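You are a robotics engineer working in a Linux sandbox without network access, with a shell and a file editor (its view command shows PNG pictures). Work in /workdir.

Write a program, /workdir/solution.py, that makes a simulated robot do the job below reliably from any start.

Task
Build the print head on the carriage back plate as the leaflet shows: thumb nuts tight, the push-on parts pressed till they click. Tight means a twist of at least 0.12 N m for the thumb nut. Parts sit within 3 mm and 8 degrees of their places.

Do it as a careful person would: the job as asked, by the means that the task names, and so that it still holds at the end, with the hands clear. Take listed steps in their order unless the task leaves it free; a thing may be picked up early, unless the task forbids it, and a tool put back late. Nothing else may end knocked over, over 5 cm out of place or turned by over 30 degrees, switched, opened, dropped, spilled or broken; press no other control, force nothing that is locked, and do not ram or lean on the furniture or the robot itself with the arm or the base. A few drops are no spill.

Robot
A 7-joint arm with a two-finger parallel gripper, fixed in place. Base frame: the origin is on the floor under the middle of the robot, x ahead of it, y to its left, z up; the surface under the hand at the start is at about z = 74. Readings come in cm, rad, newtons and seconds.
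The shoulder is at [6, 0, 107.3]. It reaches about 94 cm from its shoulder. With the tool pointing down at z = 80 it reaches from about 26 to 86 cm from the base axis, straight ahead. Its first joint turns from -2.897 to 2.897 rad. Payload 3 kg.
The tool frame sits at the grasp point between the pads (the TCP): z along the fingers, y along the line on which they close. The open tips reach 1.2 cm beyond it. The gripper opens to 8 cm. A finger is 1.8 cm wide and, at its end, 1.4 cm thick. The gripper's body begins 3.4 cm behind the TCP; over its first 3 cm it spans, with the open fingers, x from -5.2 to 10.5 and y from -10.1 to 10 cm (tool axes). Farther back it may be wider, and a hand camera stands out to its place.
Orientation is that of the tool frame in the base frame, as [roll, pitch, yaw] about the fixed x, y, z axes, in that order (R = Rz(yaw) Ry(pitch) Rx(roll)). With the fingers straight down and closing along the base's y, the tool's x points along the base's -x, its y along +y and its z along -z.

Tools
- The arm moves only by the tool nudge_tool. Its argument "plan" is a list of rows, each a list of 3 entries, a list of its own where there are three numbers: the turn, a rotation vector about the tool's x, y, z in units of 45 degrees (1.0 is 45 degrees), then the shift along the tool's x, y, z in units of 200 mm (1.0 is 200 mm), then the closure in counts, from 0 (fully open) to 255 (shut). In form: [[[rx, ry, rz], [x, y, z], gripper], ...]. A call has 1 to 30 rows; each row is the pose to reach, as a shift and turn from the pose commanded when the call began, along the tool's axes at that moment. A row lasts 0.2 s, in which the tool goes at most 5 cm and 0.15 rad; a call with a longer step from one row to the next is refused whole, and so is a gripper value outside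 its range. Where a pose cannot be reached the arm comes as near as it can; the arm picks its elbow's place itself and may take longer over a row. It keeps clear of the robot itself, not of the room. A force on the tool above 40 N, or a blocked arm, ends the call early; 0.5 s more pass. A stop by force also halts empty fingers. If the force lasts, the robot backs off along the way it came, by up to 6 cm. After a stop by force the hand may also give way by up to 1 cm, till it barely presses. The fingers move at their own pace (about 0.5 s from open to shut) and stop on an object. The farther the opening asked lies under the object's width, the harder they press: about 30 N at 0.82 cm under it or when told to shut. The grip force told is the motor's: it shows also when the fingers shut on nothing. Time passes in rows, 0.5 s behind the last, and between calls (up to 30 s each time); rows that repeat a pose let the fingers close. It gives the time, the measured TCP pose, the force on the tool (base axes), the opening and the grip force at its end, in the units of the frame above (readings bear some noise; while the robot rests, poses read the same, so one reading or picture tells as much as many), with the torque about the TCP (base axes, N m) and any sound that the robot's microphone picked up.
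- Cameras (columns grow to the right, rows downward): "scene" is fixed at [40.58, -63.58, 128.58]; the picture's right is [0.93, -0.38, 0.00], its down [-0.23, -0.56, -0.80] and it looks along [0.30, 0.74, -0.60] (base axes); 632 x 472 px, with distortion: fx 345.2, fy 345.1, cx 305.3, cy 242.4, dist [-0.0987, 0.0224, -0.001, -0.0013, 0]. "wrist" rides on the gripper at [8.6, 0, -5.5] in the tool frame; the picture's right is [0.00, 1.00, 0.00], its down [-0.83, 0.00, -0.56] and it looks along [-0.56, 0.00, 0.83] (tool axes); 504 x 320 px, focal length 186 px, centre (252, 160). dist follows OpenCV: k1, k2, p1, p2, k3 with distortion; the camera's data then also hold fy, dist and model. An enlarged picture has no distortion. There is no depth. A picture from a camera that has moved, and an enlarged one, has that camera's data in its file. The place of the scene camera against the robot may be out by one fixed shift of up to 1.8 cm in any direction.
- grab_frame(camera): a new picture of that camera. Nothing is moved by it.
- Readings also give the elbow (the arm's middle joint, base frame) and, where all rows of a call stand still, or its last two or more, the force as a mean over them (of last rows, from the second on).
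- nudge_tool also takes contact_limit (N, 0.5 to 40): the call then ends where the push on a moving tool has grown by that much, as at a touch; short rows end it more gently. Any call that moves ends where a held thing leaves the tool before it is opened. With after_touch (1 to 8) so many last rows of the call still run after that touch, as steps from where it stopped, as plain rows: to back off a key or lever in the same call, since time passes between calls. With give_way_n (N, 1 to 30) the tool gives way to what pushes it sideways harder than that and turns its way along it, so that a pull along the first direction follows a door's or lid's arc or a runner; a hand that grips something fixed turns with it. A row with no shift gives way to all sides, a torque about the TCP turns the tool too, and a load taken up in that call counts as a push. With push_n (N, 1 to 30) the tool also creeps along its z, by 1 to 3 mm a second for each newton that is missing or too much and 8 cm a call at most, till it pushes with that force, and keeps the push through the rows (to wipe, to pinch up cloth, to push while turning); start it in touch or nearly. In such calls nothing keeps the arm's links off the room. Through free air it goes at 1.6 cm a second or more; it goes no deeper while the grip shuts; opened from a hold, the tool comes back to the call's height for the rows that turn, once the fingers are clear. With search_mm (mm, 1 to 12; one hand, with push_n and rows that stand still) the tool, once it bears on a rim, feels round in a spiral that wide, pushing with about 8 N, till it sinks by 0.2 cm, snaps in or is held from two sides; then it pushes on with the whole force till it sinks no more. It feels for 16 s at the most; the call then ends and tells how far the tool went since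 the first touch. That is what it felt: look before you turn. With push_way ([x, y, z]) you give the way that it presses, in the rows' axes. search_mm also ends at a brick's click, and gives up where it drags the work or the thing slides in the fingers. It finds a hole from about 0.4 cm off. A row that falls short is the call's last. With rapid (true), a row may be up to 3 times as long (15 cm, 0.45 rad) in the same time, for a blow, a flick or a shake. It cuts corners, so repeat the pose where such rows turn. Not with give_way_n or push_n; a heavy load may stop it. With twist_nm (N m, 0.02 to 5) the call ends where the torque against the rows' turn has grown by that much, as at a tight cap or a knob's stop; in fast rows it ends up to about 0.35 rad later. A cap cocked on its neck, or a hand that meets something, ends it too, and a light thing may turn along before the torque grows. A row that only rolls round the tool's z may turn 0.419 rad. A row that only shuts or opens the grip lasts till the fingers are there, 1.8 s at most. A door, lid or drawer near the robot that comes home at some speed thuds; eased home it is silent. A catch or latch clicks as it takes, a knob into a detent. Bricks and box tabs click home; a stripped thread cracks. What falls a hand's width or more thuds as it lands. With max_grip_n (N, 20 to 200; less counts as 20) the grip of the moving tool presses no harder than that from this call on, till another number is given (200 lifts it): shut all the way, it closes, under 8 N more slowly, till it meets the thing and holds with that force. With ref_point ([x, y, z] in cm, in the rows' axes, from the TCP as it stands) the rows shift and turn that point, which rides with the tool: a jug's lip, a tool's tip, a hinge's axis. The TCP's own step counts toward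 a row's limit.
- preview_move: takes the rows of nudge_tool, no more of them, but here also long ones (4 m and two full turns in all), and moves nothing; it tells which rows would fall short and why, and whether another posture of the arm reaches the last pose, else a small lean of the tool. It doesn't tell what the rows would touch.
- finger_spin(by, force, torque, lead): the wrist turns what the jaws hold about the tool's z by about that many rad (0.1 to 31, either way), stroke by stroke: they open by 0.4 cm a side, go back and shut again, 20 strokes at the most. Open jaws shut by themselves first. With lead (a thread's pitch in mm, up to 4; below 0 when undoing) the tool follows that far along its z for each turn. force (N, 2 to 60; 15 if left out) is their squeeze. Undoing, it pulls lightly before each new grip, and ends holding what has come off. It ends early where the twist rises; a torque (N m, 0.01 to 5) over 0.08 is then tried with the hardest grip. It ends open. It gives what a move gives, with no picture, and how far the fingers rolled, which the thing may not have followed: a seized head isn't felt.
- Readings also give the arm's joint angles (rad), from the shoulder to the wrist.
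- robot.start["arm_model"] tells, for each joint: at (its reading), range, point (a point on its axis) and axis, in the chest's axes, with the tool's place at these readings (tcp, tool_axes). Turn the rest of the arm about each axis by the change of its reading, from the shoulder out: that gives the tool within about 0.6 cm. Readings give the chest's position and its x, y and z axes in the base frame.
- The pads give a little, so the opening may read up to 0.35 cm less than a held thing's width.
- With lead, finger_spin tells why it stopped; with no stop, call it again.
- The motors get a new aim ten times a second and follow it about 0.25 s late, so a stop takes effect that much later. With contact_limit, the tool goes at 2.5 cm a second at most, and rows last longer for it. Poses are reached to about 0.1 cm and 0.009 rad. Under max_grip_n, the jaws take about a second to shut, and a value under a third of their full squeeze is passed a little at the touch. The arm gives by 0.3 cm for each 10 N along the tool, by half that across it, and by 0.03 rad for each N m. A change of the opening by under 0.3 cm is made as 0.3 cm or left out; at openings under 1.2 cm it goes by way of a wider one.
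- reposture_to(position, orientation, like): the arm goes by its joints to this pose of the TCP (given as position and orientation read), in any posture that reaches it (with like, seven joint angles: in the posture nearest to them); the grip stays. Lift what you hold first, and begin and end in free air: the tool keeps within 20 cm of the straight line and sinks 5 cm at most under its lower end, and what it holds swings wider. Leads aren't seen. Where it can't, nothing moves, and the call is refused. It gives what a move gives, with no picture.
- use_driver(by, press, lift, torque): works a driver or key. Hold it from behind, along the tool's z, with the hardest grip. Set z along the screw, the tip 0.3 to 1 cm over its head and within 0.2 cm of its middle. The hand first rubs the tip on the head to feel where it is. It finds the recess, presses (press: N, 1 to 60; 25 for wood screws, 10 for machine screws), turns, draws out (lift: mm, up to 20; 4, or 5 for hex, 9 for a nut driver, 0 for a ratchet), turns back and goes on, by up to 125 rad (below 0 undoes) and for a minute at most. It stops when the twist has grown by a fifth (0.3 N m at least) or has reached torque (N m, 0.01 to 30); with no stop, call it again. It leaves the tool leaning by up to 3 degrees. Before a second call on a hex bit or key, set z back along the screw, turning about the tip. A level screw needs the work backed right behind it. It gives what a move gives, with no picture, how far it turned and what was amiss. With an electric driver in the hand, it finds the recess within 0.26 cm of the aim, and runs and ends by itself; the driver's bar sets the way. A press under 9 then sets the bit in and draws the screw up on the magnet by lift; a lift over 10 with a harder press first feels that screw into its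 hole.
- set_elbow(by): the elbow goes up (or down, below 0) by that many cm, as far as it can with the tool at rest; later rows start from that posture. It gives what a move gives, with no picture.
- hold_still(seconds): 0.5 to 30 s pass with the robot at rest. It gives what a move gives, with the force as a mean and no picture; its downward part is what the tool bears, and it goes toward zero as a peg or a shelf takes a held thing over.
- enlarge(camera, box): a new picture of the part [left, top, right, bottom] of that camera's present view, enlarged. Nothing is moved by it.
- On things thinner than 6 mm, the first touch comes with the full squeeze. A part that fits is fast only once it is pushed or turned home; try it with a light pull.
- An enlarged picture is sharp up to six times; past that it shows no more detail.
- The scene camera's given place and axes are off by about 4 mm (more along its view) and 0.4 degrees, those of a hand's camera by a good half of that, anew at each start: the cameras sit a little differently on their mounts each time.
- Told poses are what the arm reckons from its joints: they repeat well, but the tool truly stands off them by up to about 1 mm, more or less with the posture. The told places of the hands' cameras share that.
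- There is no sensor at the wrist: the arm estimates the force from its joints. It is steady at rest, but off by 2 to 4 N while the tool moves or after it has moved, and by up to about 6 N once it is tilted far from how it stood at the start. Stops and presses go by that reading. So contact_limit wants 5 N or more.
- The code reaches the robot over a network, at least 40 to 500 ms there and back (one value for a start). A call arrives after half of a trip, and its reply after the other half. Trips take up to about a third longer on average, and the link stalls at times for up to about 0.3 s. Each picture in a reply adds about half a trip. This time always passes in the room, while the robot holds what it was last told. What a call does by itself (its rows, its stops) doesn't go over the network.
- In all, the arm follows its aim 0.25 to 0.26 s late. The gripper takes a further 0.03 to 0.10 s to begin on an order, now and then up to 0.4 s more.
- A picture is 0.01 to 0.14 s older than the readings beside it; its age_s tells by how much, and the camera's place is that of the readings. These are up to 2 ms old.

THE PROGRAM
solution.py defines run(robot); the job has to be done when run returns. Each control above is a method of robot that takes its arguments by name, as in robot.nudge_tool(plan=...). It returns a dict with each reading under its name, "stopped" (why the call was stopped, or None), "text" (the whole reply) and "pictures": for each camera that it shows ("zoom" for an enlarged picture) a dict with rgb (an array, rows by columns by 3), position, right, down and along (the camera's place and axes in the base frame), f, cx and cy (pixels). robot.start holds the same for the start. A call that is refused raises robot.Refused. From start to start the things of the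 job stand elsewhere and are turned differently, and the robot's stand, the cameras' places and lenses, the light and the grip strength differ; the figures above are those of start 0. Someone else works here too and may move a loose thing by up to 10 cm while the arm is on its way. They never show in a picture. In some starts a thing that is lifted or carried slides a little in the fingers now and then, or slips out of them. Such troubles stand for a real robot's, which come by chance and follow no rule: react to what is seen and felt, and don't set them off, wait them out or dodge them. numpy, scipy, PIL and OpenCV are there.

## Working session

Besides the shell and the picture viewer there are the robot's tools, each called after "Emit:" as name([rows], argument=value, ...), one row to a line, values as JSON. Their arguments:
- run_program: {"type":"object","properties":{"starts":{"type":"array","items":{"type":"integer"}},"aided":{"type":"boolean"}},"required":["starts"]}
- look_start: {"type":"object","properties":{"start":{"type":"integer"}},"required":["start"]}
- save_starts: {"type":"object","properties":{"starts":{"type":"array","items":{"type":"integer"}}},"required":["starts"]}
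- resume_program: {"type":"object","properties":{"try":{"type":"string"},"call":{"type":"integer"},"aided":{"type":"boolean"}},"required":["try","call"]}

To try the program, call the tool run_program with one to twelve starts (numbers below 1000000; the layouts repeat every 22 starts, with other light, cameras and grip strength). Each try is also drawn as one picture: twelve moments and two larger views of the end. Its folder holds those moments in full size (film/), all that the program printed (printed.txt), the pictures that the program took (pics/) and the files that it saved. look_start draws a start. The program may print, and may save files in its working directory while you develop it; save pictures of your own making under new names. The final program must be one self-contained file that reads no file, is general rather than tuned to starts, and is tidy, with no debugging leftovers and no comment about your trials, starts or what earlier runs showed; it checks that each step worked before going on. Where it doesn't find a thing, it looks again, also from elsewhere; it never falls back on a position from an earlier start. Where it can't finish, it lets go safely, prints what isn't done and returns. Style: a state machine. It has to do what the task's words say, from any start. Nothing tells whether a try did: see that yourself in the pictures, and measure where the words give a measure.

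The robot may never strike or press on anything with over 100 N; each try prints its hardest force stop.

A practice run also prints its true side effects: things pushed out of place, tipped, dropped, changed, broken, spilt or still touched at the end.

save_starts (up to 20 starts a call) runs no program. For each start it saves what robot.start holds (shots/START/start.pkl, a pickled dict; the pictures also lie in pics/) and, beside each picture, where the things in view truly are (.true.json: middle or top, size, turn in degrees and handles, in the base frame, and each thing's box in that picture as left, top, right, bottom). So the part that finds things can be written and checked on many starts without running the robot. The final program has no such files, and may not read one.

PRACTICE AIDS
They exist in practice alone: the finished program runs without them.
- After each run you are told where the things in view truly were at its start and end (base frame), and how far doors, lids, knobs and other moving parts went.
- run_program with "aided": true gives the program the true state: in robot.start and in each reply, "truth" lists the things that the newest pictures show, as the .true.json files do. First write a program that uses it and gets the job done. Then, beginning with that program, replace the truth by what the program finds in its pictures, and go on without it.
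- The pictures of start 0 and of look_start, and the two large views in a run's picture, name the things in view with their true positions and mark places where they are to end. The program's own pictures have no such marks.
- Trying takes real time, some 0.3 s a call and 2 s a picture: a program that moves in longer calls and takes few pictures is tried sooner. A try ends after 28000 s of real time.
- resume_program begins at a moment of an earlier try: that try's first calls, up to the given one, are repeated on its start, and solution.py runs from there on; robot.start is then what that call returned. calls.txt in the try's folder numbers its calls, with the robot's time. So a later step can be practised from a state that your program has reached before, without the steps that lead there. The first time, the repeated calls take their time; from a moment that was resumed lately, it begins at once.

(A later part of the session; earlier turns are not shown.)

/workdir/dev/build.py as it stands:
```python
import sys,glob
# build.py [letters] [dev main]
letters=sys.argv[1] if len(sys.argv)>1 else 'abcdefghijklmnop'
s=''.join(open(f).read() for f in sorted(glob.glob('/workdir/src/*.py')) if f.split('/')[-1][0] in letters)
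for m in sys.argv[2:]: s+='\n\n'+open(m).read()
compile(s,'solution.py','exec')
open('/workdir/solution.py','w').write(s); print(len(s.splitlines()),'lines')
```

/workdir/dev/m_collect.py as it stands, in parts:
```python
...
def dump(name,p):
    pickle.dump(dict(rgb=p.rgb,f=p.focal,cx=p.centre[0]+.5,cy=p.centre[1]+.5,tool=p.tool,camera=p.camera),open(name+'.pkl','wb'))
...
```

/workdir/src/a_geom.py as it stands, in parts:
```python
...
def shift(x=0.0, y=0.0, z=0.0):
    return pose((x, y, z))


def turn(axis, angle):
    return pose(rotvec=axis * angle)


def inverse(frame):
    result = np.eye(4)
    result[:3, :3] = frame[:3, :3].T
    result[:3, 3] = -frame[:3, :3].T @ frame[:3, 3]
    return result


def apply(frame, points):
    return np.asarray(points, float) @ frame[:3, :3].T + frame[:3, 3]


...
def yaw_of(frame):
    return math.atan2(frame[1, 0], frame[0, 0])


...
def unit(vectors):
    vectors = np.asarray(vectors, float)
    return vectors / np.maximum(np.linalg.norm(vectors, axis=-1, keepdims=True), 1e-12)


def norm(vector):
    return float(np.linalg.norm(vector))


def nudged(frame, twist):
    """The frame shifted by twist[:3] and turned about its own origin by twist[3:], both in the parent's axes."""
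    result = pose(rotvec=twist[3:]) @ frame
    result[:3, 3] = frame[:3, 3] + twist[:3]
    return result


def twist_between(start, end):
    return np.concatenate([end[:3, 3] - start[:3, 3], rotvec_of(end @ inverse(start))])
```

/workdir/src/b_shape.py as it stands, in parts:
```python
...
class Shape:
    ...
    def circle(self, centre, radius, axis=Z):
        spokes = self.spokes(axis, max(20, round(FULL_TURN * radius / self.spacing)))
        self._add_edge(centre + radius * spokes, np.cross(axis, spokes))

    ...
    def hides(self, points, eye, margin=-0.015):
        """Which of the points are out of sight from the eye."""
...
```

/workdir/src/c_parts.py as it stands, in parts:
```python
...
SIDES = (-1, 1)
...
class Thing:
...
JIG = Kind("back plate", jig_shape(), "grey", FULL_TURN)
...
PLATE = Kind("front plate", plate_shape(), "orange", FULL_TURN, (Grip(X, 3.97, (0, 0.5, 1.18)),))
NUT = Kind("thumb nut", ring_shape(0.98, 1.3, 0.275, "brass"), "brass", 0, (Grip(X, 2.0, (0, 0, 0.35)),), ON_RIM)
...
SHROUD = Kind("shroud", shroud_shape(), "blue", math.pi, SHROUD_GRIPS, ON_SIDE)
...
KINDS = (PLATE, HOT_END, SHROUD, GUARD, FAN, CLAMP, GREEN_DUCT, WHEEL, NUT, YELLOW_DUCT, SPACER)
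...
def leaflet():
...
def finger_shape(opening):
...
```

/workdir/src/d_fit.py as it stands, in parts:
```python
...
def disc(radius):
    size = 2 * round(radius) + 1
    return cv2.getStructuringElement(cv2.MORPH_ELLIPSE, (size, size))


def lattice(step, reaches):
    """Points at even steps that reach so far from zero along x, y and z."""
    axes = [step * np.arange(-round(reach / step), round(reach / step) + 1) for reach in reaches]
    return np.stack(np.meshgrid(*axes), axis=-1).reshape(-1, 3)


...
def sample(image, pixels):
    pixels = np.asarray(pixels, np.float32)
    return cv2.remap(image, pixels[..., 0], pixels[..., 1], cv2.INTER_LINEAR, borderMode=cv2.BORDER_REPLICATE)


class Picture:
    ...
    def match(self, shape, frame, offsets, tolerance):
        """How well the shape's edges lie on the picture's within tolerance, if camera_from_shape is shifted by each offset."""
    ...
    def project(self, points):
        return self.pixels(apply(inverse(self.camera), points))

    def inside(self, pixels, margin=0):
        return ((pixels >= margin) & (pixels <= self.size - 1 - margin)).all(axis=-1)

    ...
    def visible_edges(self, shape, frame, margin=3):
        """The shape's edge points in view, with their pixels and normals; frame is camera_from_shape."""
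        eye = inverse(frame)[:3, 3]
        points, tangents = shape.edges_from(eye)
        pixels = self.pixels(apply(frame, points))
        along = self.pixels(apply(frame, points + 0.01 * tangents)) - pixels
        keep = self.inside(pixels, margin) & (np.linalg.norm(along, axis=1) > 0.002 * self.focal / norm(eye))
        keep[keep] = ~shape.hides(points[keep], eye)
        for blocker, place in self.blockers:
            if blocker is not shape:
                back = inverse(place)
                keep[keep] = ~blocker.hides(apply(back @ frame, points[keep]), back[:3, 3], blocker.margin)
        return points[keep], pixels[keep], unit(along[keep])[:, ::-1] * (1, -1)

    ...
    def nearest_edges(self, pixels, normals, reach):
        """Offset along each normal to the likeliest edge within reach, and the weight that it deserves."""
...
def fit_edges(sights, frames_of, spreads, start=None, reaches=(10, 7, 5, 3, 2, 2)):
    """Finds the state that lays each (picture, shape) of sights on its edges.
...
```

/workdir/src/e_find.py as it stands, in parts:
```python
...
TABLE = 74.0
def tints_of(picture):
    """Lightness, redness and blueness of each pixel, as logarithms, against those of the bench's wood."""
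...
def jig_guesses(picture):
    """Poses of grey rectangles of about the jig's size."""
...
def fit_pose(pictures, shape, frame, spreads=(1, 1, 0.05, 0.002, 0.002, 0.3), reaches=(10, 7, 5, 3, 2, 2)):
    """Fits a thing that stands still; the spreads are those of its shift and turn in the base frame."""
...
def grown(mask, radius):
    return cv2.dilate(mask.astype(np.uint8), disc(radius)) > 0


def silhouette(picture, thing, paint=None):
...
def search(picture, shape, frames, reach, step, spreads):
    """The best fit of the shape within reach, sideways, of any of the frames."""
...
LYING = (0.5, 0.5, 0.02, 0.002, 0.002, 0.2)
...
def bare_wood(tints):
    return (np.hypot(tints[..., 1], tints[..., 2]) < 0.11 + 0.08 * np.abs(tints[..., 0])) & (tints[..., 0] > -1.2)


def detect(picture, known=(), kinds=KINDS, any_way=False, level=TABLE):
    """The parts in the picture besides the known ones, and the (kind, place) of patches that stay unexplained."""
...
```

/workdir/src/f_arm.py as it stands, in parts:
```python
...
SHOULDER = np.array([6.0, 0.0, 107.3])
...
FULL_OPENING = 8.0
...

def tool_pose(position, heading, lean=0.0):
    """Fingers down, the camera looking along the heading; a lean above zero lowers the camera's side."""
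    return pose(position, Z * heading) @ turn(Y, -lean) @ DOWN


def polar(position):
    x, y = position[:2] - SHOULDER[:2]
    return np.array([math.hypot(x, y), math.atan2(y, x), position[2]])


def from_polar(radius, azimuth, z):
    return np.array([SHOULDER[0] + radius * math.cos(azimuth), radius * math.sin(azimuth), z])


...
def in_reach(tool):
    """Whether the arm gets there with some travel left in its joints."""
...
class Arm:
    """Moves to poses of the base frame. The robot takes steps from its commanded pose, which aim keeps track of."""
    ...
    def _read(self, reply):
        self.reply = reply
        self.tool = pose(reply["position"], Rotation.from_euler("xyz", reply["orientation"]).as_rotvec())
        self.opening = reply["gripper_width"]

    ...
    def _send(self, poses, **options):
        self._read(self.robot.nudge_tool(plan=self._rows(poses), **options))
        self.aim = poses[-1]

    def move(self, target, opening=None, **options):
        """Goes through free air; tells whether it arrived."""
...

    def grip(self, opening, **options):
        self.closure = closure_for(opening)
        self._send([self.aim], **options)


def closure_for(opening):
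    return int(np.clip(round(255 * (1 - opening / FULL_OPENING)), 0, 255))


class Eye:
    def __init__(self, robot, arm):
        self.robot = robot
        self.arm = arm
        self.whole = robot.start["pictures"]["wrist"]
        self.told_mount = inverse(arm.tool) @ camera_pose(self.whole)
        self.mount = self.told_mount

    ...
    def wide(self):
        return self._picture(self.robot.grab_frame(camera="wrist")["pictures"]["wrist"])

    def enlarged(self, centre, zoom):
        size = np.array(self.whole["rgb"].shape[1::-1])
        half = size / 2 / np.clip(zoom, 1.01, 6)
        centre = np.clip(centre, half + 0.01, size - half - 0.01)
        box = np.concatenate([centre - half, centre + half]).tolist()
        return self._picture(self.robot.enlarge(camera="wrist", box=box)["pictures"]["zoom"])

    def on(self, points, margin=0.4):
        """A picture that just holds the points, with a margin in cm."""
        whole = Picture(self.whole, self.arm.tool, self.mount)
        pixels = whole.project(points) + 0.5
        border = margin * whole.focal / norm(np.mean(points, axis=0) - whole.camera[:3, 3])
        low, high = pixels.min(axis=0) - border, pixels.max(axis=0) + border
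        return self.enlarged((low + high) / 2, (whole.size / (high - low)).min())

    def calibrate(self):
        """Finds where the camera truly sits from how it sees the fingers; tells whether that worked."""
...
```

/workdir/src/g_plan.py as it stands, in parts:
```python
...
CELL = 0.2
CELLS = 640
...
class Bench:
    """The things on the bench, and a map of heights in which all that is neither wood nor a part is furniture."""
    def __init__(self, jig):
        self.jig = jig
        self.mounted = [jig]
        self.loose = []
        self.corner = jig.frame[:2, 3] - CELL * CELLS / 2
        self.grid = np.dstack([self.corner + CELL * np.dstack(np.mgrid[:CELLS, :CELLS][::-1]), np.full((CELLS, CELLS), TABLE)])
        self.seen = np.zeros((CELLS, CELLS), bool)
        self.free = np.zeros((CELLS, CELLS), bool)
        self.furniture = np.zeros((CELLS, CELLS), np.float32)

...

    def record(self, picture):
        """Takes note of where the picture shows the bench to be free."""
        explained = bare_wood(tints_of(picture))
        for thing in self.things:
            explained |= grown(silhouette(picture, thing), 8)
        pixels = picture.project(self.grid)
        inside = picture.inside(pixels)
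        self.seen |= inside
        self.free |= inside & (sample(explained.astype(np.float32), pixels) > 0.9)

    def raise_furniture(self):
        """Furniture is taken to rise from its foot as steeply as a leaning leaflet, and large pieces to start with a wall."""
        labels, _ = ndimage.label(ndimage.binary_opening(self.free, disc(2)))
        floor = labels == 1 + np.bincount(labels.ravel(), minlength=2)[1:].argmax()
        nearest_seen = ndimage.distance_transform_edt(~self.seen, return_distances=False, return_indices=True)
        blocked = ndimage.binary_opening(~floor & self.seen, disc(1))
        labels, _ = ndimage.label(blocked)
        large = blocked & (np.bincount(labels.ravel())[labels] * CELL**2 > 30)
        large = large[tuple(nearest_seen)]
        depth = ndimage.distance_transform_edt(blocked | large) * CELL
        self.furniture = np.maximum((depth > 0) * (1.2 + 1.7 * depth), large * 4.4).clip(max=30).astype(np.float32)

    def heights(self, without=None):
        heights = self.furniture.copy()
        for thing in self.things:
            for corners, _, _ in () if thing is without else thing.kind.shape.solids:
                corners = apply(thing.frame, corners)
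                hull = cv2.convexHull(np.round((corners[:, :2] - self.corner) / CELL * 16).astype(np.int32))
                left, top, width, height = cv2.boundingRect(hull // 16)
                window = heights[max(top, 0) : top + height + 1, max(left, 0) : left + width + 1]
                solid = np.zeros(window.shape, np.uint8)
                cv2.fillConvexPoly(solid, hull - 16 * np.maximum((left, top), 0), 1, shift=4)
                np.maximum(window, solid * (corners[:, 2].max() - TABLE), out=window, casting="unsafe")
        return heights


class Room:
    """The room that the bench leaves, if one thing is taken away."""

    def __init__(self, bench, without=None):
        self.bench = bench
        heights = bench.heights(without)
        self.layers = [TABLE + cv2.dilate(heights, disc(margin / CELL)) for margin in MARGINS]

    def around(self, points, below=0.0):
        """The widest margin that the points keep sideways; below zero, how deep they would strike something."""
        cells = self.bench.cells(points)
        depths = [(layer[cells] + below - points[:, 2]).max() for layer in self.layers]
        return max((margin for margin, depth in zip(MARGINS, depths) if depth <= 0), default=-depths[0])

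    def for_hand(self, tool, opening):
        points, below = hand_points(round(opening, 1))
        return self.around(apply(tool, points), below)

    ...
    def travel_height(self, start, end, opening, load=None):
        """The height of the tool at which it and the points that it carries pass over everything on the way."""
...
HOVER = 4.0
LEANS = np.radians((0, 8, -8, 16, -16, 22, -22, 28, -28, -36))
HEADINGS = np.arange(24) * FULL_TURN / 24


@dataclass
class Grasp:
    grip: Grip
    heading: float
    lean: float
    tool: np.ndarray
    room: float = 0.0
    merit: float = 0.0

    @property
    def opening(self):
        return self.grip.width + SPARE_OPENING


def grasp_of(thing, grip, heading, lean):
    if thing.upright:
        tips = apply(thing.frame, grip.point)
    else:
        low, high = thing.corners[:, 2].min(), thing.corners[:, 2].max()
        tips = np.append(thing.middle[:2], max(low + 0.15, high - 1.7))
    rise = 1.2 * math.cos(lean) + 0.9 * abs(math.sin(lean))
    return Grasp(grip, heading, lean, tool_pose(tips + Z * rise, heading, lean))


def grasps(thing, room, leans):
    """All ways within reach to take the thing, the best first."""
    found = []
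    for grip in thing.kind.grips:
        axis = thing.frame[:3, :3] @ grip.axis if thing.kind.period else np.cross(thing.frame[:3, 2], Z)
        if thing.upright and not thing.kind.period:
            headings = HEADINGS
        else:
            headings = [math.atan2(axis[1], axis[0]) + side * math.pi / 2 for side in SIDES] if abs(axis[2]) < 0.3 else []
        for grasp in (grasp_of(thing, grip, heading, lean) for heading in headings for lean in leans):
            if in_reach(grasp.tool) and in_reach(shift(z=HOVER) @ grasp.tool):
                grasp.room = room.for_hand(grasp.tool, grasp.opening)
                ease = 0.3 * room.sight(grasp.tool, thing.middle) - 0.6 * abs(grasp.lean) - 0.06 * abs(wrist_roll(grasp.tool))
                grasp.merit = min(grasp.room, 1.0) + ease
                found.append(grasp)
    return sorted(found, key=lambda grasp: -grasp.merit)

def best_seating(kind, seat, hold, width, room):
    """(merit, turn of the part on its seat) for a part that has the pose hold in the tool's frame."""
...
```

View /workdir/pics/a.png

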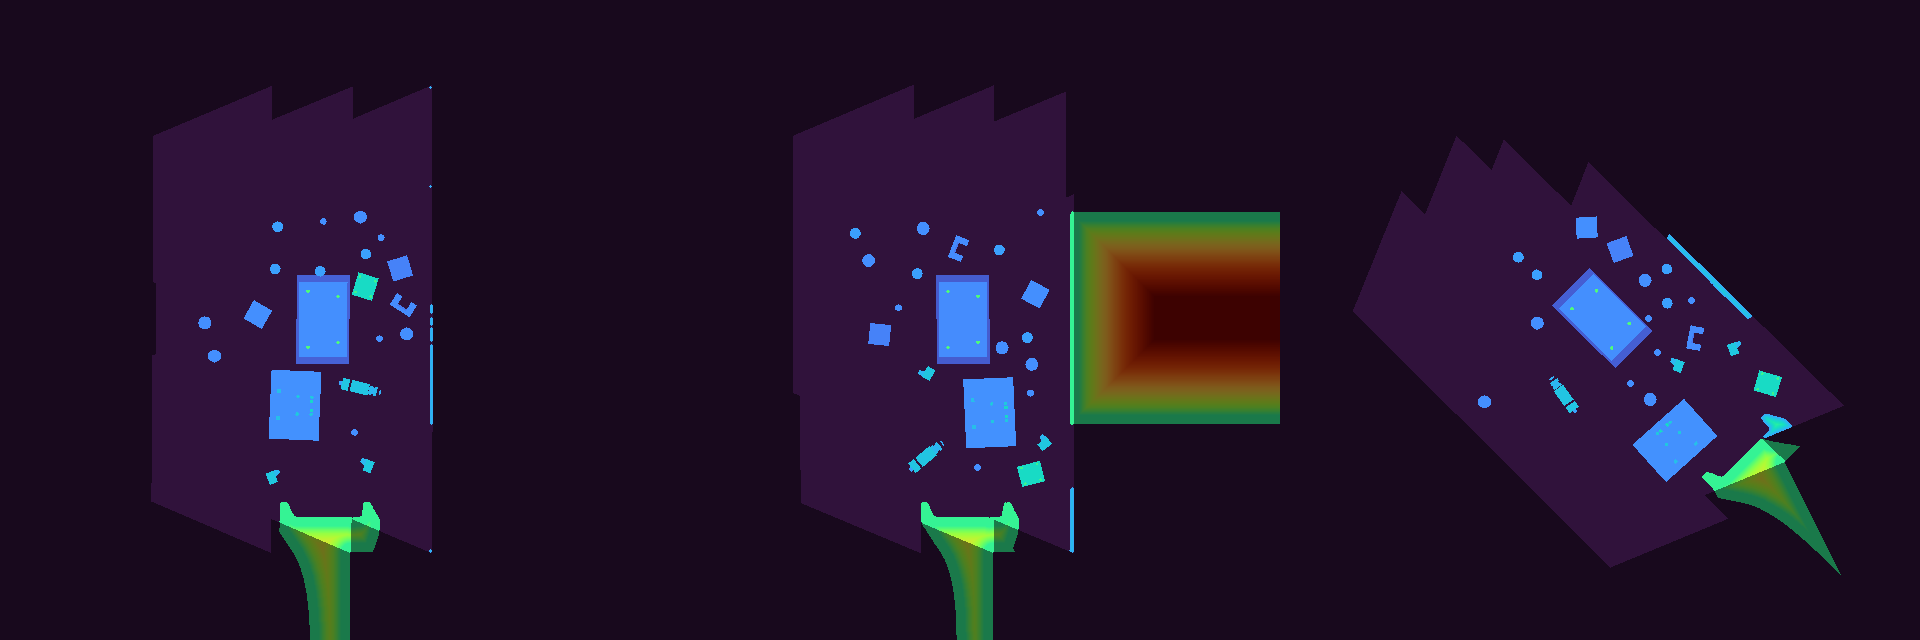

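```bash
cd /workdir; python3 - <<'EOF'
s=open('/workdir/src/g_plan.py').read()
s=s.replace('''        self.seen = np.zeros((CELLS, CELLS), bool)
''','''        self.slant = np.full((CELLS, CELLS), np.inf)
''')
i=s.index('    def record('); j=s.index('    def heights(')
s=s[:i]+'''    def record(self, picture):
        """Takes note of where the bench is free; of all pictures, the one from most nearly above counts."""
        explained = bare_wood(tints_of(picture))
        for thing in self.things:
            explained |= grown(silhouette(picture, thing), 8)
        pixels = picture.project(self.grid)
        slant = np.linalg.norm(self.grid[..., :2] - picture.camera[:2, 3], axis=2)
        better = picture.inside(pixels) & (slant < self.slant + 0.5)
        self.slant[better] = slant[better]
        self.free[better] = sample(explained.astype(np.float32), pixels)[better] > 0.9
        for thing in self.things:
            self.free |= self._draw(np.zeros((CELLS, CELLS), np.float32), thing) > 0
        self._raise_furniture()

    def _raise_furniture(self):
        """Furniture is taken to rise from its foot like a leaning leaflet, and large pieces to start with a wall."""
        seen = np.isfinite(self.slant)
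        labels, _ = ndimage.label(ndimage.binary_opening(self.free & seen, disc(2)))
        floor = np.isin(labels, np.nonzero(np.bincount(labels.ravel()) * CELL**2 > 60)[0][1:])
        blocked = ndimage.binary_opening(~floor & seen, disc(1)).astype(np.uint8)
        large = np.zeros_like(blocked)
        for contour in cv2.findContours(blocked, cv2.RETR_EXTERNAL, cv2.CHAIN_APPROX_SIMPLE)[0]:
            hull = cv2.convexHull(contour)
            if cv2.contourArea(contour) * CELL**2 > 25:
                cv2.fillPoly(large, [hull if cv2.contourArea(hull) * CELL**2 < 400 else contour], 1)
        large = large[tuple(ndimage.distance_transform_edt(~seen, return_distances=False, return_indices=True))] | large
        depth = ndimage.distance_transform_edt(blocked | large) * CELL
        self.furniture = np.maximum((depth > 0) * (1.0 + 1.7 * depth), large * 4.4).clip(max=27).astype(np.float32)

    def _draw(self, heights, thing):
        for corners, _, _ in thing.kind.shape.solids:
            corners = apply(thing.frame, corners)
            hull = cv2.convexHull(np.round((corners[:, :2] - self.corner) / CELL * 16).astype(np.int32))
            left, top, width, height = cv2.boundingRect(np.clip(hull // 16, 0, CELLS - 1))
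            window = heights[top : top + height + 1, left : left + width + 1]
            solid = np.zeros(window.shape, np.float32)
            cv2.fillConvexPoly(solid, hull - 16 * np.int32([left, top]), corners[:, 2].max() - TABLE, shift=4)
            np.maximum(window, solid, out=window)
        return heights

    def heights(self, without=None):
        heights = self.furniture.copy()
        for thing in self.things:
            if thing is not without:
                self._draw(heights, thing)
        return heights
'''+s[s.index('\n\nclass Room'):]
s+='''

@dataclass
class Plan:
    thing: Thing
    grasp: Grasp
    to_seat: bool  # if not, the part is set down where it can be taken better
    turn_up: bool = False

    @property
    def hold(self):
        return inverse(self.grasp.tool) @ self.thing.frame


def mounting_plan(thing, seat, room):
    """A plan that takes an upright part straight to its seat."""
    for grasp in grasps(thing, room, LEANS[:1]) if thing.upright else ():
        plan = Plan(thing, grasp, to_seat=True)
        if grasp.grip.mounts and grasp.room >= 0.2 and best_seating(thing.kind, seat, plan.hold, grasp.grip.width, room):
            return plan
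    return None


def righting_plan(thing, room):
    """A plan that takes a fallen part from its top end with a steep lean, so that the hand can turn it up."""
    for grasp in grasps(thing, room, [RIGHTING_LEAN]):
        ahead = np.array([math.cos(grasp.heading), math.sin(grasp.heading), 0])
        if grasp.room >= 0.2 and (thing.frame[:3, 2] @ ahead > 0.7 or thing.frame[2, 2] < -0.7):
            return Plan(thing, grasp, to_seat=False, turn_up=True)
    return None


def shifting_plan(thing, room, least_room=0.2):
    """A plan that takes the part in whichever way there is."""
    found = [grasp for grasp in grasps(thing, room, LEANS) if grasp.room >= least_room]
    return Plan(thing, found[0], to_seat=False) if found else None


def useful_plan(thing, seat, room):
    return mounting_plan(thing, seat, room) if thing.upright else righting_plan(thing, room)


def free_spots(bench, near):
    """Spots in easy reach with much room round them, the best first."""
    room = ndimage.distance_transform_edt((bench.heights() == 0) & np.isfinite(bench.slant))[::10, ::10].ravel() * CELL
    spots = bench.grid[::10, ::10].reshape(-1, 3)
    radii = np.linalg.norm(spots[:, :2] - SHOULDER[:2], axis=1)
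    distances = sum(np.linalg.norm(spots - place, axis=1) for place in (near, bench.jig.middle))
    merits = np.minimum(room, 9) - 0.3 * np.maximum(np.abs(radii - 52) - 8, 0) - 0.04 * distances
    return spots[np.argsort(-merits)[:12]]


def setting_down(plan, hold, seat, bench):
    """The tool's pose at which the held part rests on a free spot, from where it can be taken further."""
    kind, room = plan.thing.kind, Room(bench)
    leans = plan.grasp.lean + np.radians(np.arange(90, 40, -2)) if plan.turn_up else [plan.grasp.lean]
    fallback = None
    for spot in free_spots(bench, plan.thing.middle):
        for heading in polar(spot)[1] + np.radians(sorted(range(-105, 196, 15), key=abs)):
            for lean in leans:
                tool = tool_pose(spot, heading, lean)
                tool[2, 3] += TABLE - apply(tool @ hold, kind.shape.corners)[:, 2].min()
                if room.for_hand(shift(z=0.1) @ tool, plan.grasp.opening) >= 0.6:
                    break
            else:
                continue
            if in_reach(tool) and room.around(apply(shift(z=0.3) @ tool @ hold, kind.shape.points)) >= 1.0:
                thing = Thing(kind, settled(kind, tool @ hold))
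                if useful_plan(thing, seat, room):
                    return tool
                fallback = tool if fallback is None else fallback
    return fallback


def settled(kind, frame):
    """The pose in which the part comes to rest on the bench if it is let go."""
    axes = [side * axis for axis in np.eye(3) for side in SIDES]
    up = frame[:3, :3] @ max(axes, key=lambda axis: frame[2, :3] @ axis)
    result = nudged(frame, np.concatenate([np.zeros(3), unit(np.cross(up, Z)) * math.acos(min(up[2], 1))]))
    return shift(z=TABLE - apply(result, kind.shape.corners)[:, 2].min()) @ result
'''
s=s.replace('HEADINGS = np','RIGHTING_LEAN = math.radians(-50)\nHEADINGS = np')
open('/workdir/src/g_plan.py','w').write(s)

s=open('/workdir/src/f_arm.py').read()
s=s.replace('''    def grip(self, opening, **options):''','''    def descend(self, drops, limit):
        """Goes straight down, a row for each of the drops, till it touches; tells whether it did."""
        start = self.aim
        self._send([shift(z=-drop) @ start for drop in drops], contact_limit=limit)
        if self.reply["stopped"]:
            self.aim = shift(z=self.tool[2, 3] - start[2, 3]) @ start
        return bool(self.reply["stopped"])

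    def press(self, force, rows=5, **options):
        """Pushes along the fingers with a force."""
        start = self.aim
        self._send([start] * rows, push_n=force, **options)
        self.aim = self.tool if options else shift(z=self.tool[2, 3] - start[2, 3]) @ start

    def spin(self, **options):
        self._read(self.robot.finger_spin(**options))
        self.aim = self.tool
        self.closure = closure_for(self.opening)

    def grip(self, opening, **options):''')
open('/workdir/src/f_arm.py','w').write(s)
EOF
cat > src/h_job.py <<'EOF'


# ----------------------------------------------------------------------------------------------
# The job, as a state machine: each state is a method that returns the next state
# ----------------------------------------------------------------------------------------------

SURVEY_HEIGHT = 25.0
SURVEY_SPOTS = [(x, y) for row, y in enumerate((-20, -2, 16)) for x in (-23, 0, 23)[:: 1 - 2 * (row % 2)]]
LOOK_GAP = 2.3
MOUNTED = (0.08, 0.08, 0.03, 0.001, 0.001, 0.004)
HELD = (0.3, 0.04, 0.15, 0.005, 0.05, 0.01)


class Job:
    def __init__(self, robot):
        self.robot = robot
        self.arm = Arm(robot)
        self.eye = Eye(robot, self.arm)
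        self.steps = leaflet()
        self.bench = None
        self.step = None
        self.plan = None
        self.hold = None  # the pose of the held part in the tool's frame
        self.hints = []

    def run(self):
        state = self.find_jig
        while state is not None:
            state = state()

    # ---- helpers ----

    def travel(self, target, opening=None):
        """Rises, passes over everything and sinks to the target; tells whether it arrived."""
        arm = self.arm
        load = None if self.hold is None else apply(self.hold, self.plan.thing.kind.shape.points)
        height = Room(self.bench).travel_height(arm.aim, target, max(arm.opening, opening or 0), load)
        up, over = (shift(z=max(height - end[2, 3], 0)) @ end for end in (arm.aim, target))
        return (
            (up[2, 3] < arm.aim[2, 3] + 0.1 or arm.move(up))
            and arm.move(over, opening)
            and (over[2, 3] < target[2, 3] + 0.01 or arm.move(target))
        )

    def picture_of(self, points, margin=0.5):
        """An enlarged picture that knows which things may hide others in it."""
        picture = self.eye.on(points, margin)
        middle = np.mean(points, axis=0)
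        for thing in self.bench.things:
            if norm(thing.middle - middle) < thing.kind.radius + 8:
                picture.blockers.append((thing, inverse(picture.camera) @ thing.frame))
        return picture

    def view(self, spot, heading=None):
        """Goes to where the camera looks down on the spot, and takes a picture."""
        room = Room(self.bench)
        azimuth = polar(spot)[1]
        for lean in np.radians((0, 7, 14, 21, 28)):
            for way in (azimuth,) if heading is None else (heading, azimuth):
                tool = tool_pose((0, 0, 0), way, lean)
                ahead = SURVEY_HEIGHT * math.tan(0.27 + lean) * np.array([math.cos(way), math.sin(way), 0])
                tool[:3, 3] = spot - ahead + Z * SURVEY_HEIGHT - (tool @ self.eye.mount)[:3, 3]
                if in_reach(tool) and room.for_hand(tool, FULL_OPENING) > 1 and self.travel(tool, FULL_OPENING):
                    return self.eye.enlarged((252, 88), 1.8)
        return None

    def scan(self, spot, heading=None, kinds=KINDS, any_way=False):
        """Looks at the bench round the spot and brings the list of loose parts up to date."""
        picture = self.view(spot, heading)
        if picture is None:
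            return
        for thing in list(self.bench.loose):
            if picture.inside(picture.project(thing.corners), 4).all():
                others = [other for other in self.bench.things if other is not thing]
                picture.blockers = [(other, inverse(picture.camera) @ other.frame) for other in others if norm(other.middle - thing.middle) < 12]
                fit = fit_pose([picture], thing.kind.shape, thing.frame, LYING, (4, 3, 2, 2))
                if fit.share < 0.45 and fit.counts[0] > 30:
                    self.bench.loose.remove(thing)
        picture.blockers = []
        found, hints = detect(picture, self.bench.things, kinds, any_way)
        self.bench.loose += found
        self.hints += hints
        self.bench.record(picture)
        return picture

    def base_of(self, step):
        return next(thing for thing in self.bench.mounted if thing.kind is step.base)

    def seat_of(self, step):
        return self.base_of(step).frame @ shift(*step.seat)

    # ---- states ----

    def find_jig(self):
        """Calibrates the camera, and looks for the back plate from where the hand is and then all round."""
        arm, eye = self.arm, self.eye
        arm.grip(FULL_OPENING)
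        calibrated = eye.calibrate()
        start = polar(arm.tool[:3, 3])[1]
        azimuths = sorted(np.arange(-1.8, 2.5, 0.6), key=lambda azimuth: abs(azimuth - start - 0.1))
        for azimuth in (None, *azimuths):
            if azimuth is not None:
                arm.move(tool_pose(from_polar(48, azimuth, TABLE + 26), azimuth))
                calibrated = calibrated or eye.calibrate()
            for guess in jig_guesses(eye.wide()) if calibrated else ():
                picture = eye.on(apply(guess, JIG.shape.corners), 2)
                frames = [guess @ turn(Z, half + angle) @ shift(y=-0.5) for half in (0, math.pi) for angle in (-0.05, 0, 0.05)]
                fit = max((search(picture, JIG.shape, frames[first : first + 3], 1.5, 0.25, JIG_SPREADS) for first in (0, 3)), key=lambda fit: fit.share)
                if fit.share > 0.7:
                    self.bench = Bench(Thing(JIG, fit.frame))
                    return self.survey
        return self.give_up("the back plate was not found")

    def survey(self):
        jig = self.bench.jig
        for spot in SURVEY_SPOTS:
            self.scan(apply(jig.frame, (*spot, 0)), yaw_of(jig.frame) + math.pi / 2)
        return self.measure_jig

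    def measure_jig(self):
        """Finds the studs exactly, from close by and from three sides."""
        jig = self.bench.jig
        pictures = []
        for angle in (-1.3, 0.2, 1.7):
            if self.travel(tool_pose(jig.frame[:3, 3] + Z * 11, polar(jig.middle)[1] + angle)):
                pictures.append(self.eye.on(jig.corners, 0.2))
        fit = fit_pose(pictures, JIG.shape, jig.frame, JIG_SPREADS)
        jig.frame = fit.frame
        note("jig", fit.frame[:3, 3], fit.shares, pictures=[(p, [jig]) for p in pictures])
        return self.choose if fit.share > 0.6 else self.find_jig

    def choose(self):
        """Picks the next step of the leaflet, a part for it and the way to take that part."""
        self.step = next((step for step in self.steps if step.thing is None), None)
        if self.step is None:
            return self.finish
        seat = self.seat_of(self.step)
        things = [thing for thing in self.bench.loose if thing.kind is self.step.kind]
        if not things:
            return self.give_up("no part")
        rooms = [Room(self.bench, thing) for thing in things]
        plans = [useful_plan(thing, seat, room) for thing, room in zip(things, rooms)]
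        if not any(plans):
            plans = [shifting_plan(thing, room) for thing, room in zip(things, rooms)]
        if not any(plans):
            return self.give_up("no grasp")
        self.plan = max(filter(None, plans), key=lambda plan: plan.grasp.merit + plan.to_seat)
        return self.approach

    def approach(self):
        """Hovers over the part and finds it exactly."""
        plan, thing = self.plan, self.plan.thing
        note("approach", thing.kind.name, thing.middle, plan.to_seat, plan.turn_up, plan.grasp.heading, plan.grasp.lean, plan.grasp.room)
        if not self.travel(shift(z=HOVER) @ plan.grasp.tool, plan.grasp.opening):
            return self.give_up("blocked")
        picture = self.picture_of(thing.corners, 0.8)
        picture.blockers = [pair for pair in picture.blockers if pair[0] is not thing]
        frames = [nudged(thing.frame, np.array([0, 0, 0, 0, 0, angle])) for angle in ((0, -0.08, 0.08) if thing.kind.period else (0,))]
        fit = search(picture, thing.kind.shape, frames, 0.8, 0.08, (0.5, 0.5, 0.06, 0.005, 0.005, 0.2))
        note("close look", fit.share, twist_between(thing.frame, fit.frame), pictures=[(picture, [Thing(thing.kind, fit.frame)])])
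        if fit.share < 0.5:
            self.bench.loose.remove(thing)
            for spot in (0, 0), (10, 0), (-10, 0):
                self.scan(thing.middle * (1, 1, 0) + Z * TABLE + (*spot, 0))
            return self.choose
        turned = twist_between(thing.frame, fit.frame)[5]
        thing.frame = fit.frame
        plan.grasp = grasp_of(thing, plan.grasp.grip, plan.grasp.heading + turned, plan.grasp.lean)
        return self.take

    def take(self):
        arm, plan = self.arm, self.plan
        arm.move(shift(z=HOVER - 1) @ plan.grasp.tool)
        if arm.descend(np.linspace(0, HOVER - 1, 7)[1:], 12):
            return self.give_up("touch on the way down")
        arm.grip(0)
        note("gripped", arm.opening, arm.reply["grasp_force"], twist_between(plan.grasp.tool, arm.tool))
        if abs(arm.opening - plan.grasp.grip.width + 0.12) > 0.35:
            return self.give_up("missed")
        self.hold = inverse(arm.tool) @ plan.thing.frame
        self.hold[1, 3] = plan.hold[1, 3]
        self.bench.loose.remove(plan.thing)
        return self.carry if plan.to_seat else self.set_down

    def look_at_held(self, points=np.zeros((0, 3))):
        """Finds how the part sits in the fingers; gives the picture, which also shows the points."""
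        kind = self.plan.thing.kind
        picture = self.picture_of(np.vstack([apply(self.arm.tool @ self.hold, kind.shape.corners), points]), 0.4)
        back = inverse(self.eye.mount)
        offsets = lattice(0.06, (0.6, 0, 0.6))
        scores = picture.match(kind.shape, back @ self.hold, offsets @ back[:3, :3].T, 0.05)
        start = (*offsets[scores.argmax()], 0, 0, 0)
        fit = fit_edges([(picture, kind.shape)], lambda state: [back @ nudged(self.hold, state)], HELD, start, (8, 6, 4, 3, 2, 2))
        note("held", fit.share, fit.state, fit.spread[[0, 2, 4]])
        self.hold = nudged(self.hold, fit.state)
        return picture

    def set_down(self):
        arm, plan = self.arm, self.plan
        tool = setting_down(plan, self.hold, self.seat_of(self.step), self.bench)
        if tool is None or not self.travel(shift(z=1.2) @ tool):
            return self.give_up("no place")
        picture = self.look_at_held()
        note("set down", tool[:3, 3], pictures=[(picture, [Thing(plan.thing.kind, picture.tool @ self.hold)])])
        gap = apply(arm.aim @ self.hold, plan.thing.kind.shape.corners)[:, 2].min() - TABLE
        touched = arm.descend(np.linspace(0, gap + 0.15, 14)[1:], 6)
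        note("touched", touched, gap, arm.tool[2, 3] - tool[2, 3], arm.reply["ft_force"])
        arm.grip(plan.grasp.opening)
        plan.thing.frame = settled(plan.thing.kind, arm.tool @ self.hold)
        self.bench.loose.append(plan.thing)
        self.hold = None
        arm.move(shift(z=HOVER) @ arm.aim)
        return self.choose

    def seated_tool(self, height=0.0):
        return self.seat_of(self.step) @ turn(Z, self.angle) @ shift(z=height) @ inverse(self.hold)

    def carry(self):
        kind = self.step.kind
        _, self.angle = best_seating(kind, self.seat_of(self.step), self.hold, self.plan.grasp.grip.width, Room(self.bench))
        if not self.travel(self.seated_tool(self.step.entry + LOOK_GAP)):
            return self.give_up("blocked")
        return self.align

    def align(self):
        """Finds the held part and the pins in one picture, and brings the one just over the other."""
        step, base = self.step, self.base_of(self.step)
        pins = apply(base.frame, [(*pin, step.seat[2] + step.entry - depth) for pin in step.pins for depth in (0, 1)])
        picture = self.look_at_held(pins)
        picture.blockers = [pair for pair in picture.blockers if pair[0] is not base]
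        picture.blockers.append((Thing(step.kind, None), inverse(self.eye.mount) @ self.hold))
        fit = fit_pose([picture], base.kind.shape, base.frame, MOUNTED, (8, 6, 4, 3, 2, 2))
        note("base", fit.share, fit.counts, fit.state, pictures=[(picture, [Thing(step.kind, picture.tool @ self.hold), Thing(base.kind, fit.frame)])])
        self.goal = fit.frame @ shift(*step.seat) @ turn(Z, self.angle) @ inverse(self.hold)
        self.arm.move(shift(z=step.entry + 0.35) @ self.goal)
        note("over", twist_between(shift(z=step.entry + 0.35) @ self.goal, self.arm.tool))
        return self.insert

    def height_over_seat(self):
        return self.arm.tool[2, 3] - self.goal[2, 3]

    def insert(self):
        arm, step = self.arm, self.step
        whole = step.entry + 0.35
        drops = np.unique(np.concatenate([np.arange(0.1, min(0.9, whole), 0.1), np.arange(0.9, whole - 0.3, 0.35), np.arange(whole - 0.3, whole + 0.3, 0.1)]).round(2))
        touched = arm.descend(drops, 8)
        note("insert", touched, self.height_over_seat(), "of", step.entry, twist_between(self.goal, arm.tool), arm.reply["ft_force"], extra(arm.reply))
        if step.kind is NUT:
            return self.screw
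        if self.height_over_seat() > step.entry - 0.3:
            arm.press(10, search_mm=3)
            note("search", self.height_over_seat(), twist_between(self.goal, arm.tool), arm.reply["ft_force"], extra(arm.reply))
        if step.clicks or self.height_over_seat() > 0.15:
            arm.press(28, 8)
            note("press", self.height_over_seat(), twist_between(self.goal, arm.tool), arm.reply["ft_force"], extra(arm.reply))
        return self.release

    def screw(self):
        arm = self.arm
        for _ in range(5):
            arm.spin(by=25, force=15, torque=0.2, lead=0.8)
            note("spin", self.height_over_seat(), twist_between(self.goal, arm.tool), arm.opening, extra(arm.reply))
            if "twist" in arm.reply["text"] and "tight" in arm.reply["text"]:
                break
        return self.release

    def release(self):
        arm, step = self.arm, self.step
        arm.grip(self.plan.grasp.grip.width + 0.5)
        frame = self.goal @ self.hold
        self.hold = None
        arm.move(shift(z=step.entry + 2.5) @ arm.aim)
        picture = self.picture_of(apply(frame, step.kind.shape.corners), 0.8)
        fit = fit_pose([picture], step.kind.shape, frame, (0.05, 0.05, 0.3, 0.02, 0.02, 0.02), (12, 8, 6, 4, 3, 2, 2))
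        note("check", fit.share, fit.state, pictures=[(picture, [Thing(step.kind, fit.frame)])])
        step.thing = Thing(step.kind, fit.frame if step.kind in (PLATE, SHROUD) else frame)
        self.bench.mounted.append(step.thing)
        return self.choose

    def give_up(self, reason):
        print("gave up:", reason, extra(self.arm.reply))
        return None

    def finish(self):
        self.arm.move(shift(z=10) @ self.arm.aim)
        return None


JIG_SPREADS = (1, 1, 0.3, 0.002, 0.002, 0.2)


def run(robot):
    Job(robot).run()
EOF
python3 - <<'EOF'
s=open('/workdir/src/d_fit.py').read()
s=s.replace('''        for blocker, place in self.blockers:
            if blocker is not shape:
                back = inverse(place)
                keep[keep] = ~blocker.hides(apply(back @ frame, points[keep]), back[:3, 3], blocker.margin)
''','''        for blocker, place in self.blockers:
            back = inverse(place)
            keep[keep] = ~blocker.hides(apply(back @ frame, points[keep]), back[:3, 3], blocker.margin)
''')
open('/workdir/src/d_fit.py','w').write(s)
s=open('/workdir/src/h_job.py').read()
s=s.replace('''    def picture_of(self, points, margin=0.5):
        """An enlarged picture that knows which things may hide others in it."""
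        picture = self.eye.on(points, margin)
        middle = np.mean(points, axis=0)
        for thing in self.bench.things:
            if norm(thing.middle - middle) < thing.kind.radius + 8:
                picture.blockers.append((thing, inverse(picture.camera) @ thing.frame))
        return picture
''','''    def block(self, picture, thing):
        """Tells the picture what may hide the thing in it."""
        back = inverse(picture.camera)
        near = [other for other in self.bench.things if norm(other.middle - thing.middle) < other.kind.radius + thing.kind.radius + 4]
        picture.blockers = [(other.kind.shape, back @ other.frame) for other in near if other is not thing]
        picture.blockers.append((finger_shape(self.arm.opening), back @ picture.tool))
        if self.hold is not None and thing is not self.plan.thing:
            picture.blockers.append((self.plan.thing.kind.shape, back @ picture.tool @ self.hold))

    def picture_of(self, thing, margin, also=np.zeros((0, 3))):
        picture = self.eye.on(np.vstack([thing.corners, also]), margin)
        self.block(picture, thing)
        return picture
''')
s=s.replace('''                others = [other for other in self.bench.things if other is not thing]
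                picture.blockers = [(other, inverse(picture.camera) @ other.frame) for other in others if norm(other.middle - thing.middle) < 12]
''','''                self.block(picture, thing)
''')
s=s.replace('''        picture = self.picture_of(thing.corners, 0.8)
        picture.blockers = [pair for pair in picture.blockers if pair[0] is not thing]
''','''        picture = self.picture_of(thing, 0.8)
''')
s=s.replace('''        picture = self.picture_of(np.vstack([apply(self.arm.tool @ self.hold, kind.shape.corners), points]), 0.4)
''','''        self.plan.thing.frame = self.arm.tool @ self.hold
        picture = self.picture_of(self.plan.thing, 0.4, points)
''')
s=s.replace('''        picture.blockers = [pair for pair in picture.blockers if pair[0] is not base]
        picture.blockers.append((Thing(step.kind, None), inverse(self.eye.mount) @ self.hold))
''','''        self.block(picture, base)
''')
s=s.replace('self.picture_of(apply(frame, step.kind.shape.corners), 0.8)','self.picture_of(Thing(step.kind, frame), 0.8)')
open('/workdir/src/h_job.py','w').write(s)
EOF
cat > dev/m_note.py <<'EOF'
import pickle as _pk, time as _tm
_N=[0]; _T0=_tm.time(); _JOB=[None]
def _fmt(v):
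    if isinstance(v,(float,np.floating)): return f'{v:.2f}'
    if isinstance(v,(np.ndarray,list,tuple)):
        try: return '['+' '.join((f'{x:.3f}' if len(v)==6 and i>2 else f'{x:.2f}').replace('0.','.') if abs(x)<1 else f'{x:.2f}' for i,x in enumerate(np.ravel(v)))+']'
        except Exception: return str(v)
    return str(v)
def extra(r):
    std={'stopped','text','time_s','position','orientation','ft_force','wrist_torque','gripper_width','grasp_force','joint angles','elbow','chest position','chest axes','pictures','truth','joints allow a turn about the tool\'s z of'}
    return str({k:v for k,v in r.items() if k not in std})+' stopped='+str(r['stopped'])[:110]
_LOG=open('log.txt','w')
def note(*a,pictures=()):
    tag=''
    for p,things in pictures:
        im=cv2.resize((255*(p.rgb[...,::-1]/255.)**0.8).astype('uint8'),None,fx=1,fy=1); keep=p.blockers
        for t in things:
            T=inverse(p.camera)@t.frame
            p.blockers=[b for b in keep if not(b[0] is t.kind.shape and np.abs(b[1]-T).max()<.5)]
            pts,px,n=p.visible_edges(t.kind.shape,T)
            if not len(pts): continue
            off,w=p.nearest_edges(px,n,2)
            for q,o,ww in zip(px,off,w): cv2.circle(im,tuple(int(round(v*16)) for v in q),12,(0,255,0) if (ww>0 and abs(o)<1.2) else (255,0,255),-1,cv2.LINE_AA,4)
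        p.blockers=keep
        im=np.ascontiguousarray(im[::-1,::-1]); cv2.putText(im,f'{_N[0]} {a[0]}',(4,16),0,.5,(255,255,255)); cv2.imwrite(f'n{_N[0]:03d}.jpg',im)
        _pk.dump(dict(rgb=p.rgb,f=p.focal,cx=p.centre[0]+.5,cy=p.centre[1]+.5,tool=p.tool,camera=p.camera,things=[(t.kind.name,t.frame) for t in things],opening=_JOB[0].arm.opening),open(f'n{_N[0]:03d}.pkl','wb'))
        tag+=f' #{_N[0]}'; _N[0]+=1
    _LOG.write(f"{_JOB[0].arm.reply['time_s']:.0f} "+' '.join(_fmt(v) for v in a)+tag+'\n'); _LOG.flush()
class _Spy:
    def __init__(s,r): s._r=r; s.start=r.start; s.Refused=r.Refused; s.f=open('replies.txt','w'); s.n=0
    def __getattr__(s,name):
        def call(**k):
            r=getattr(s._r,name)(**k); s.n+=1
            if name not in('enlarge','grab_frame'): s.f.write(f"#{s.n} {name} { {a:(b if a!='plan' else len(b)) for a,b in k.items()} }\n{r['text']}\n"); s.f.flush()
            return r
        return call
def run(robot):
    _JOB[0]=j=Job(_Spy(robot))
    try: j.run()
    finally:
        if j.bench: 
            cv2.imwrite('map.png',cv2.applyColorMap((np.sqrt(j.bench.heights()/30)*255).astype('u1'),cv2.COLORMAP_TURBO)[::-1])
        print('done',sum(s.thing is not None for s in j.steps),'real',round(_tm.time()-_T0),'cpu',round(_tm.process_time()))
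EOF
python3 dev/build.py abcdefgh dev/m_note.py
```

```text
1573 lines
```

Emit:
run_program(starts=[0])

```text
start 0: the program ran to its end; ended at 942 s after 264 calls; force stops 0; side effects: none; picture: runs/012_start0/film.png
truly, at the start (base frame, cm): wheel spacer middle [65.1, 37.4, 74.5], turned 125.0 degrees; carriage wheel middle [71.0, 15.3, 74.5], turned 64.0 degrees; wheel spacer middle [50.1, 25.6, 74.5], turned -38.0 degrees; carriage wheel middle [70.8, 36.2, 74.5], turned -80.0 degrees; carriage wheel middle [63.9, 29.5, 74.5], turned -84.0 degrees; wheel spacer middle [51.2, 7.8, 74.5], turned -139.0 degrees; carriage wheel middle [68.6, 19.9, 74.5], turned -171.0 degrees; carriage front plate middle [61.5, -7.8, 75.4], turned -106.0 degrees; hot end middle [76.7, 2.1, 75.1], turned -21.0 degrees; hot end fan middle [69.0, 4.1, 74.5], turned 12.0 degrees; thumb nut middle [61.0, 35.8, 74.6], turned -86.0 degrees; thumb nut middle [46.1, 27.1, 74.6], turned 101.0 degrees; thumb nut middle [75.8, 12.3, 74.6], turned -102.0 degrees; thumb nut middle [74.1, 42.4, 74.6], turned 163.0 degrees; hot end clamp middle [75.4, 26.8, 74.5], turned 32.0 degrees; fan shroud middle [76.5, 17.4, 76.3], turned -87.0 degrees
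truly, at the end (base frame, cm): carriage wheel middle [58.0, 10.8, 76.5], turned -123.0 degrees; carriage front plate middle [60.5, 16.5, 78.4], turned -90.0 degrees; hot end middle [76.7, 2.1, 75.1], turned -21.0 degrees; hot end fan middle [69.0, 4.1, 74.5], turned 12.0 degrees; thumb nut middle [64.0, 21.1, 78.8], turned -102.0 degrees; thumb nut middle [64.0, 11.9, 78.8], turned 86.0 degrees; thumb nut middle [75.8, 12.3, 74.6], turned -102.0 degrees; thumb nut middle [61.6, 22.3, 79.1], turned 166.0 degrees; hot end clamp middle [75.4, 26.8, 74.5], turned 32.0 degrees; fan shroud middle [76.5, 17.4, 76.3], turned -87.0 degrees; fan guard middle [40.6, 18.2, 74.4], turned -84.0 degrees; yellow air duct middle [76.0, -10.5, 75.1], turned -17.0 degrees; green air duct middle [82.8, -11.2, 75.1], turned 1.0 degrees; carriage back plate middle [61.0, 16.5, 76.7], turned -90.0 degrees; print head leaflet middle [91.9, 16.5, 87.3], turned -90.0 degrees; fan cover middle [61.5, -22.5, 76.9], turned -180.0 degrees
gave up: no grasp {} stopped=None
done 12 real 1865 cpu 17
```

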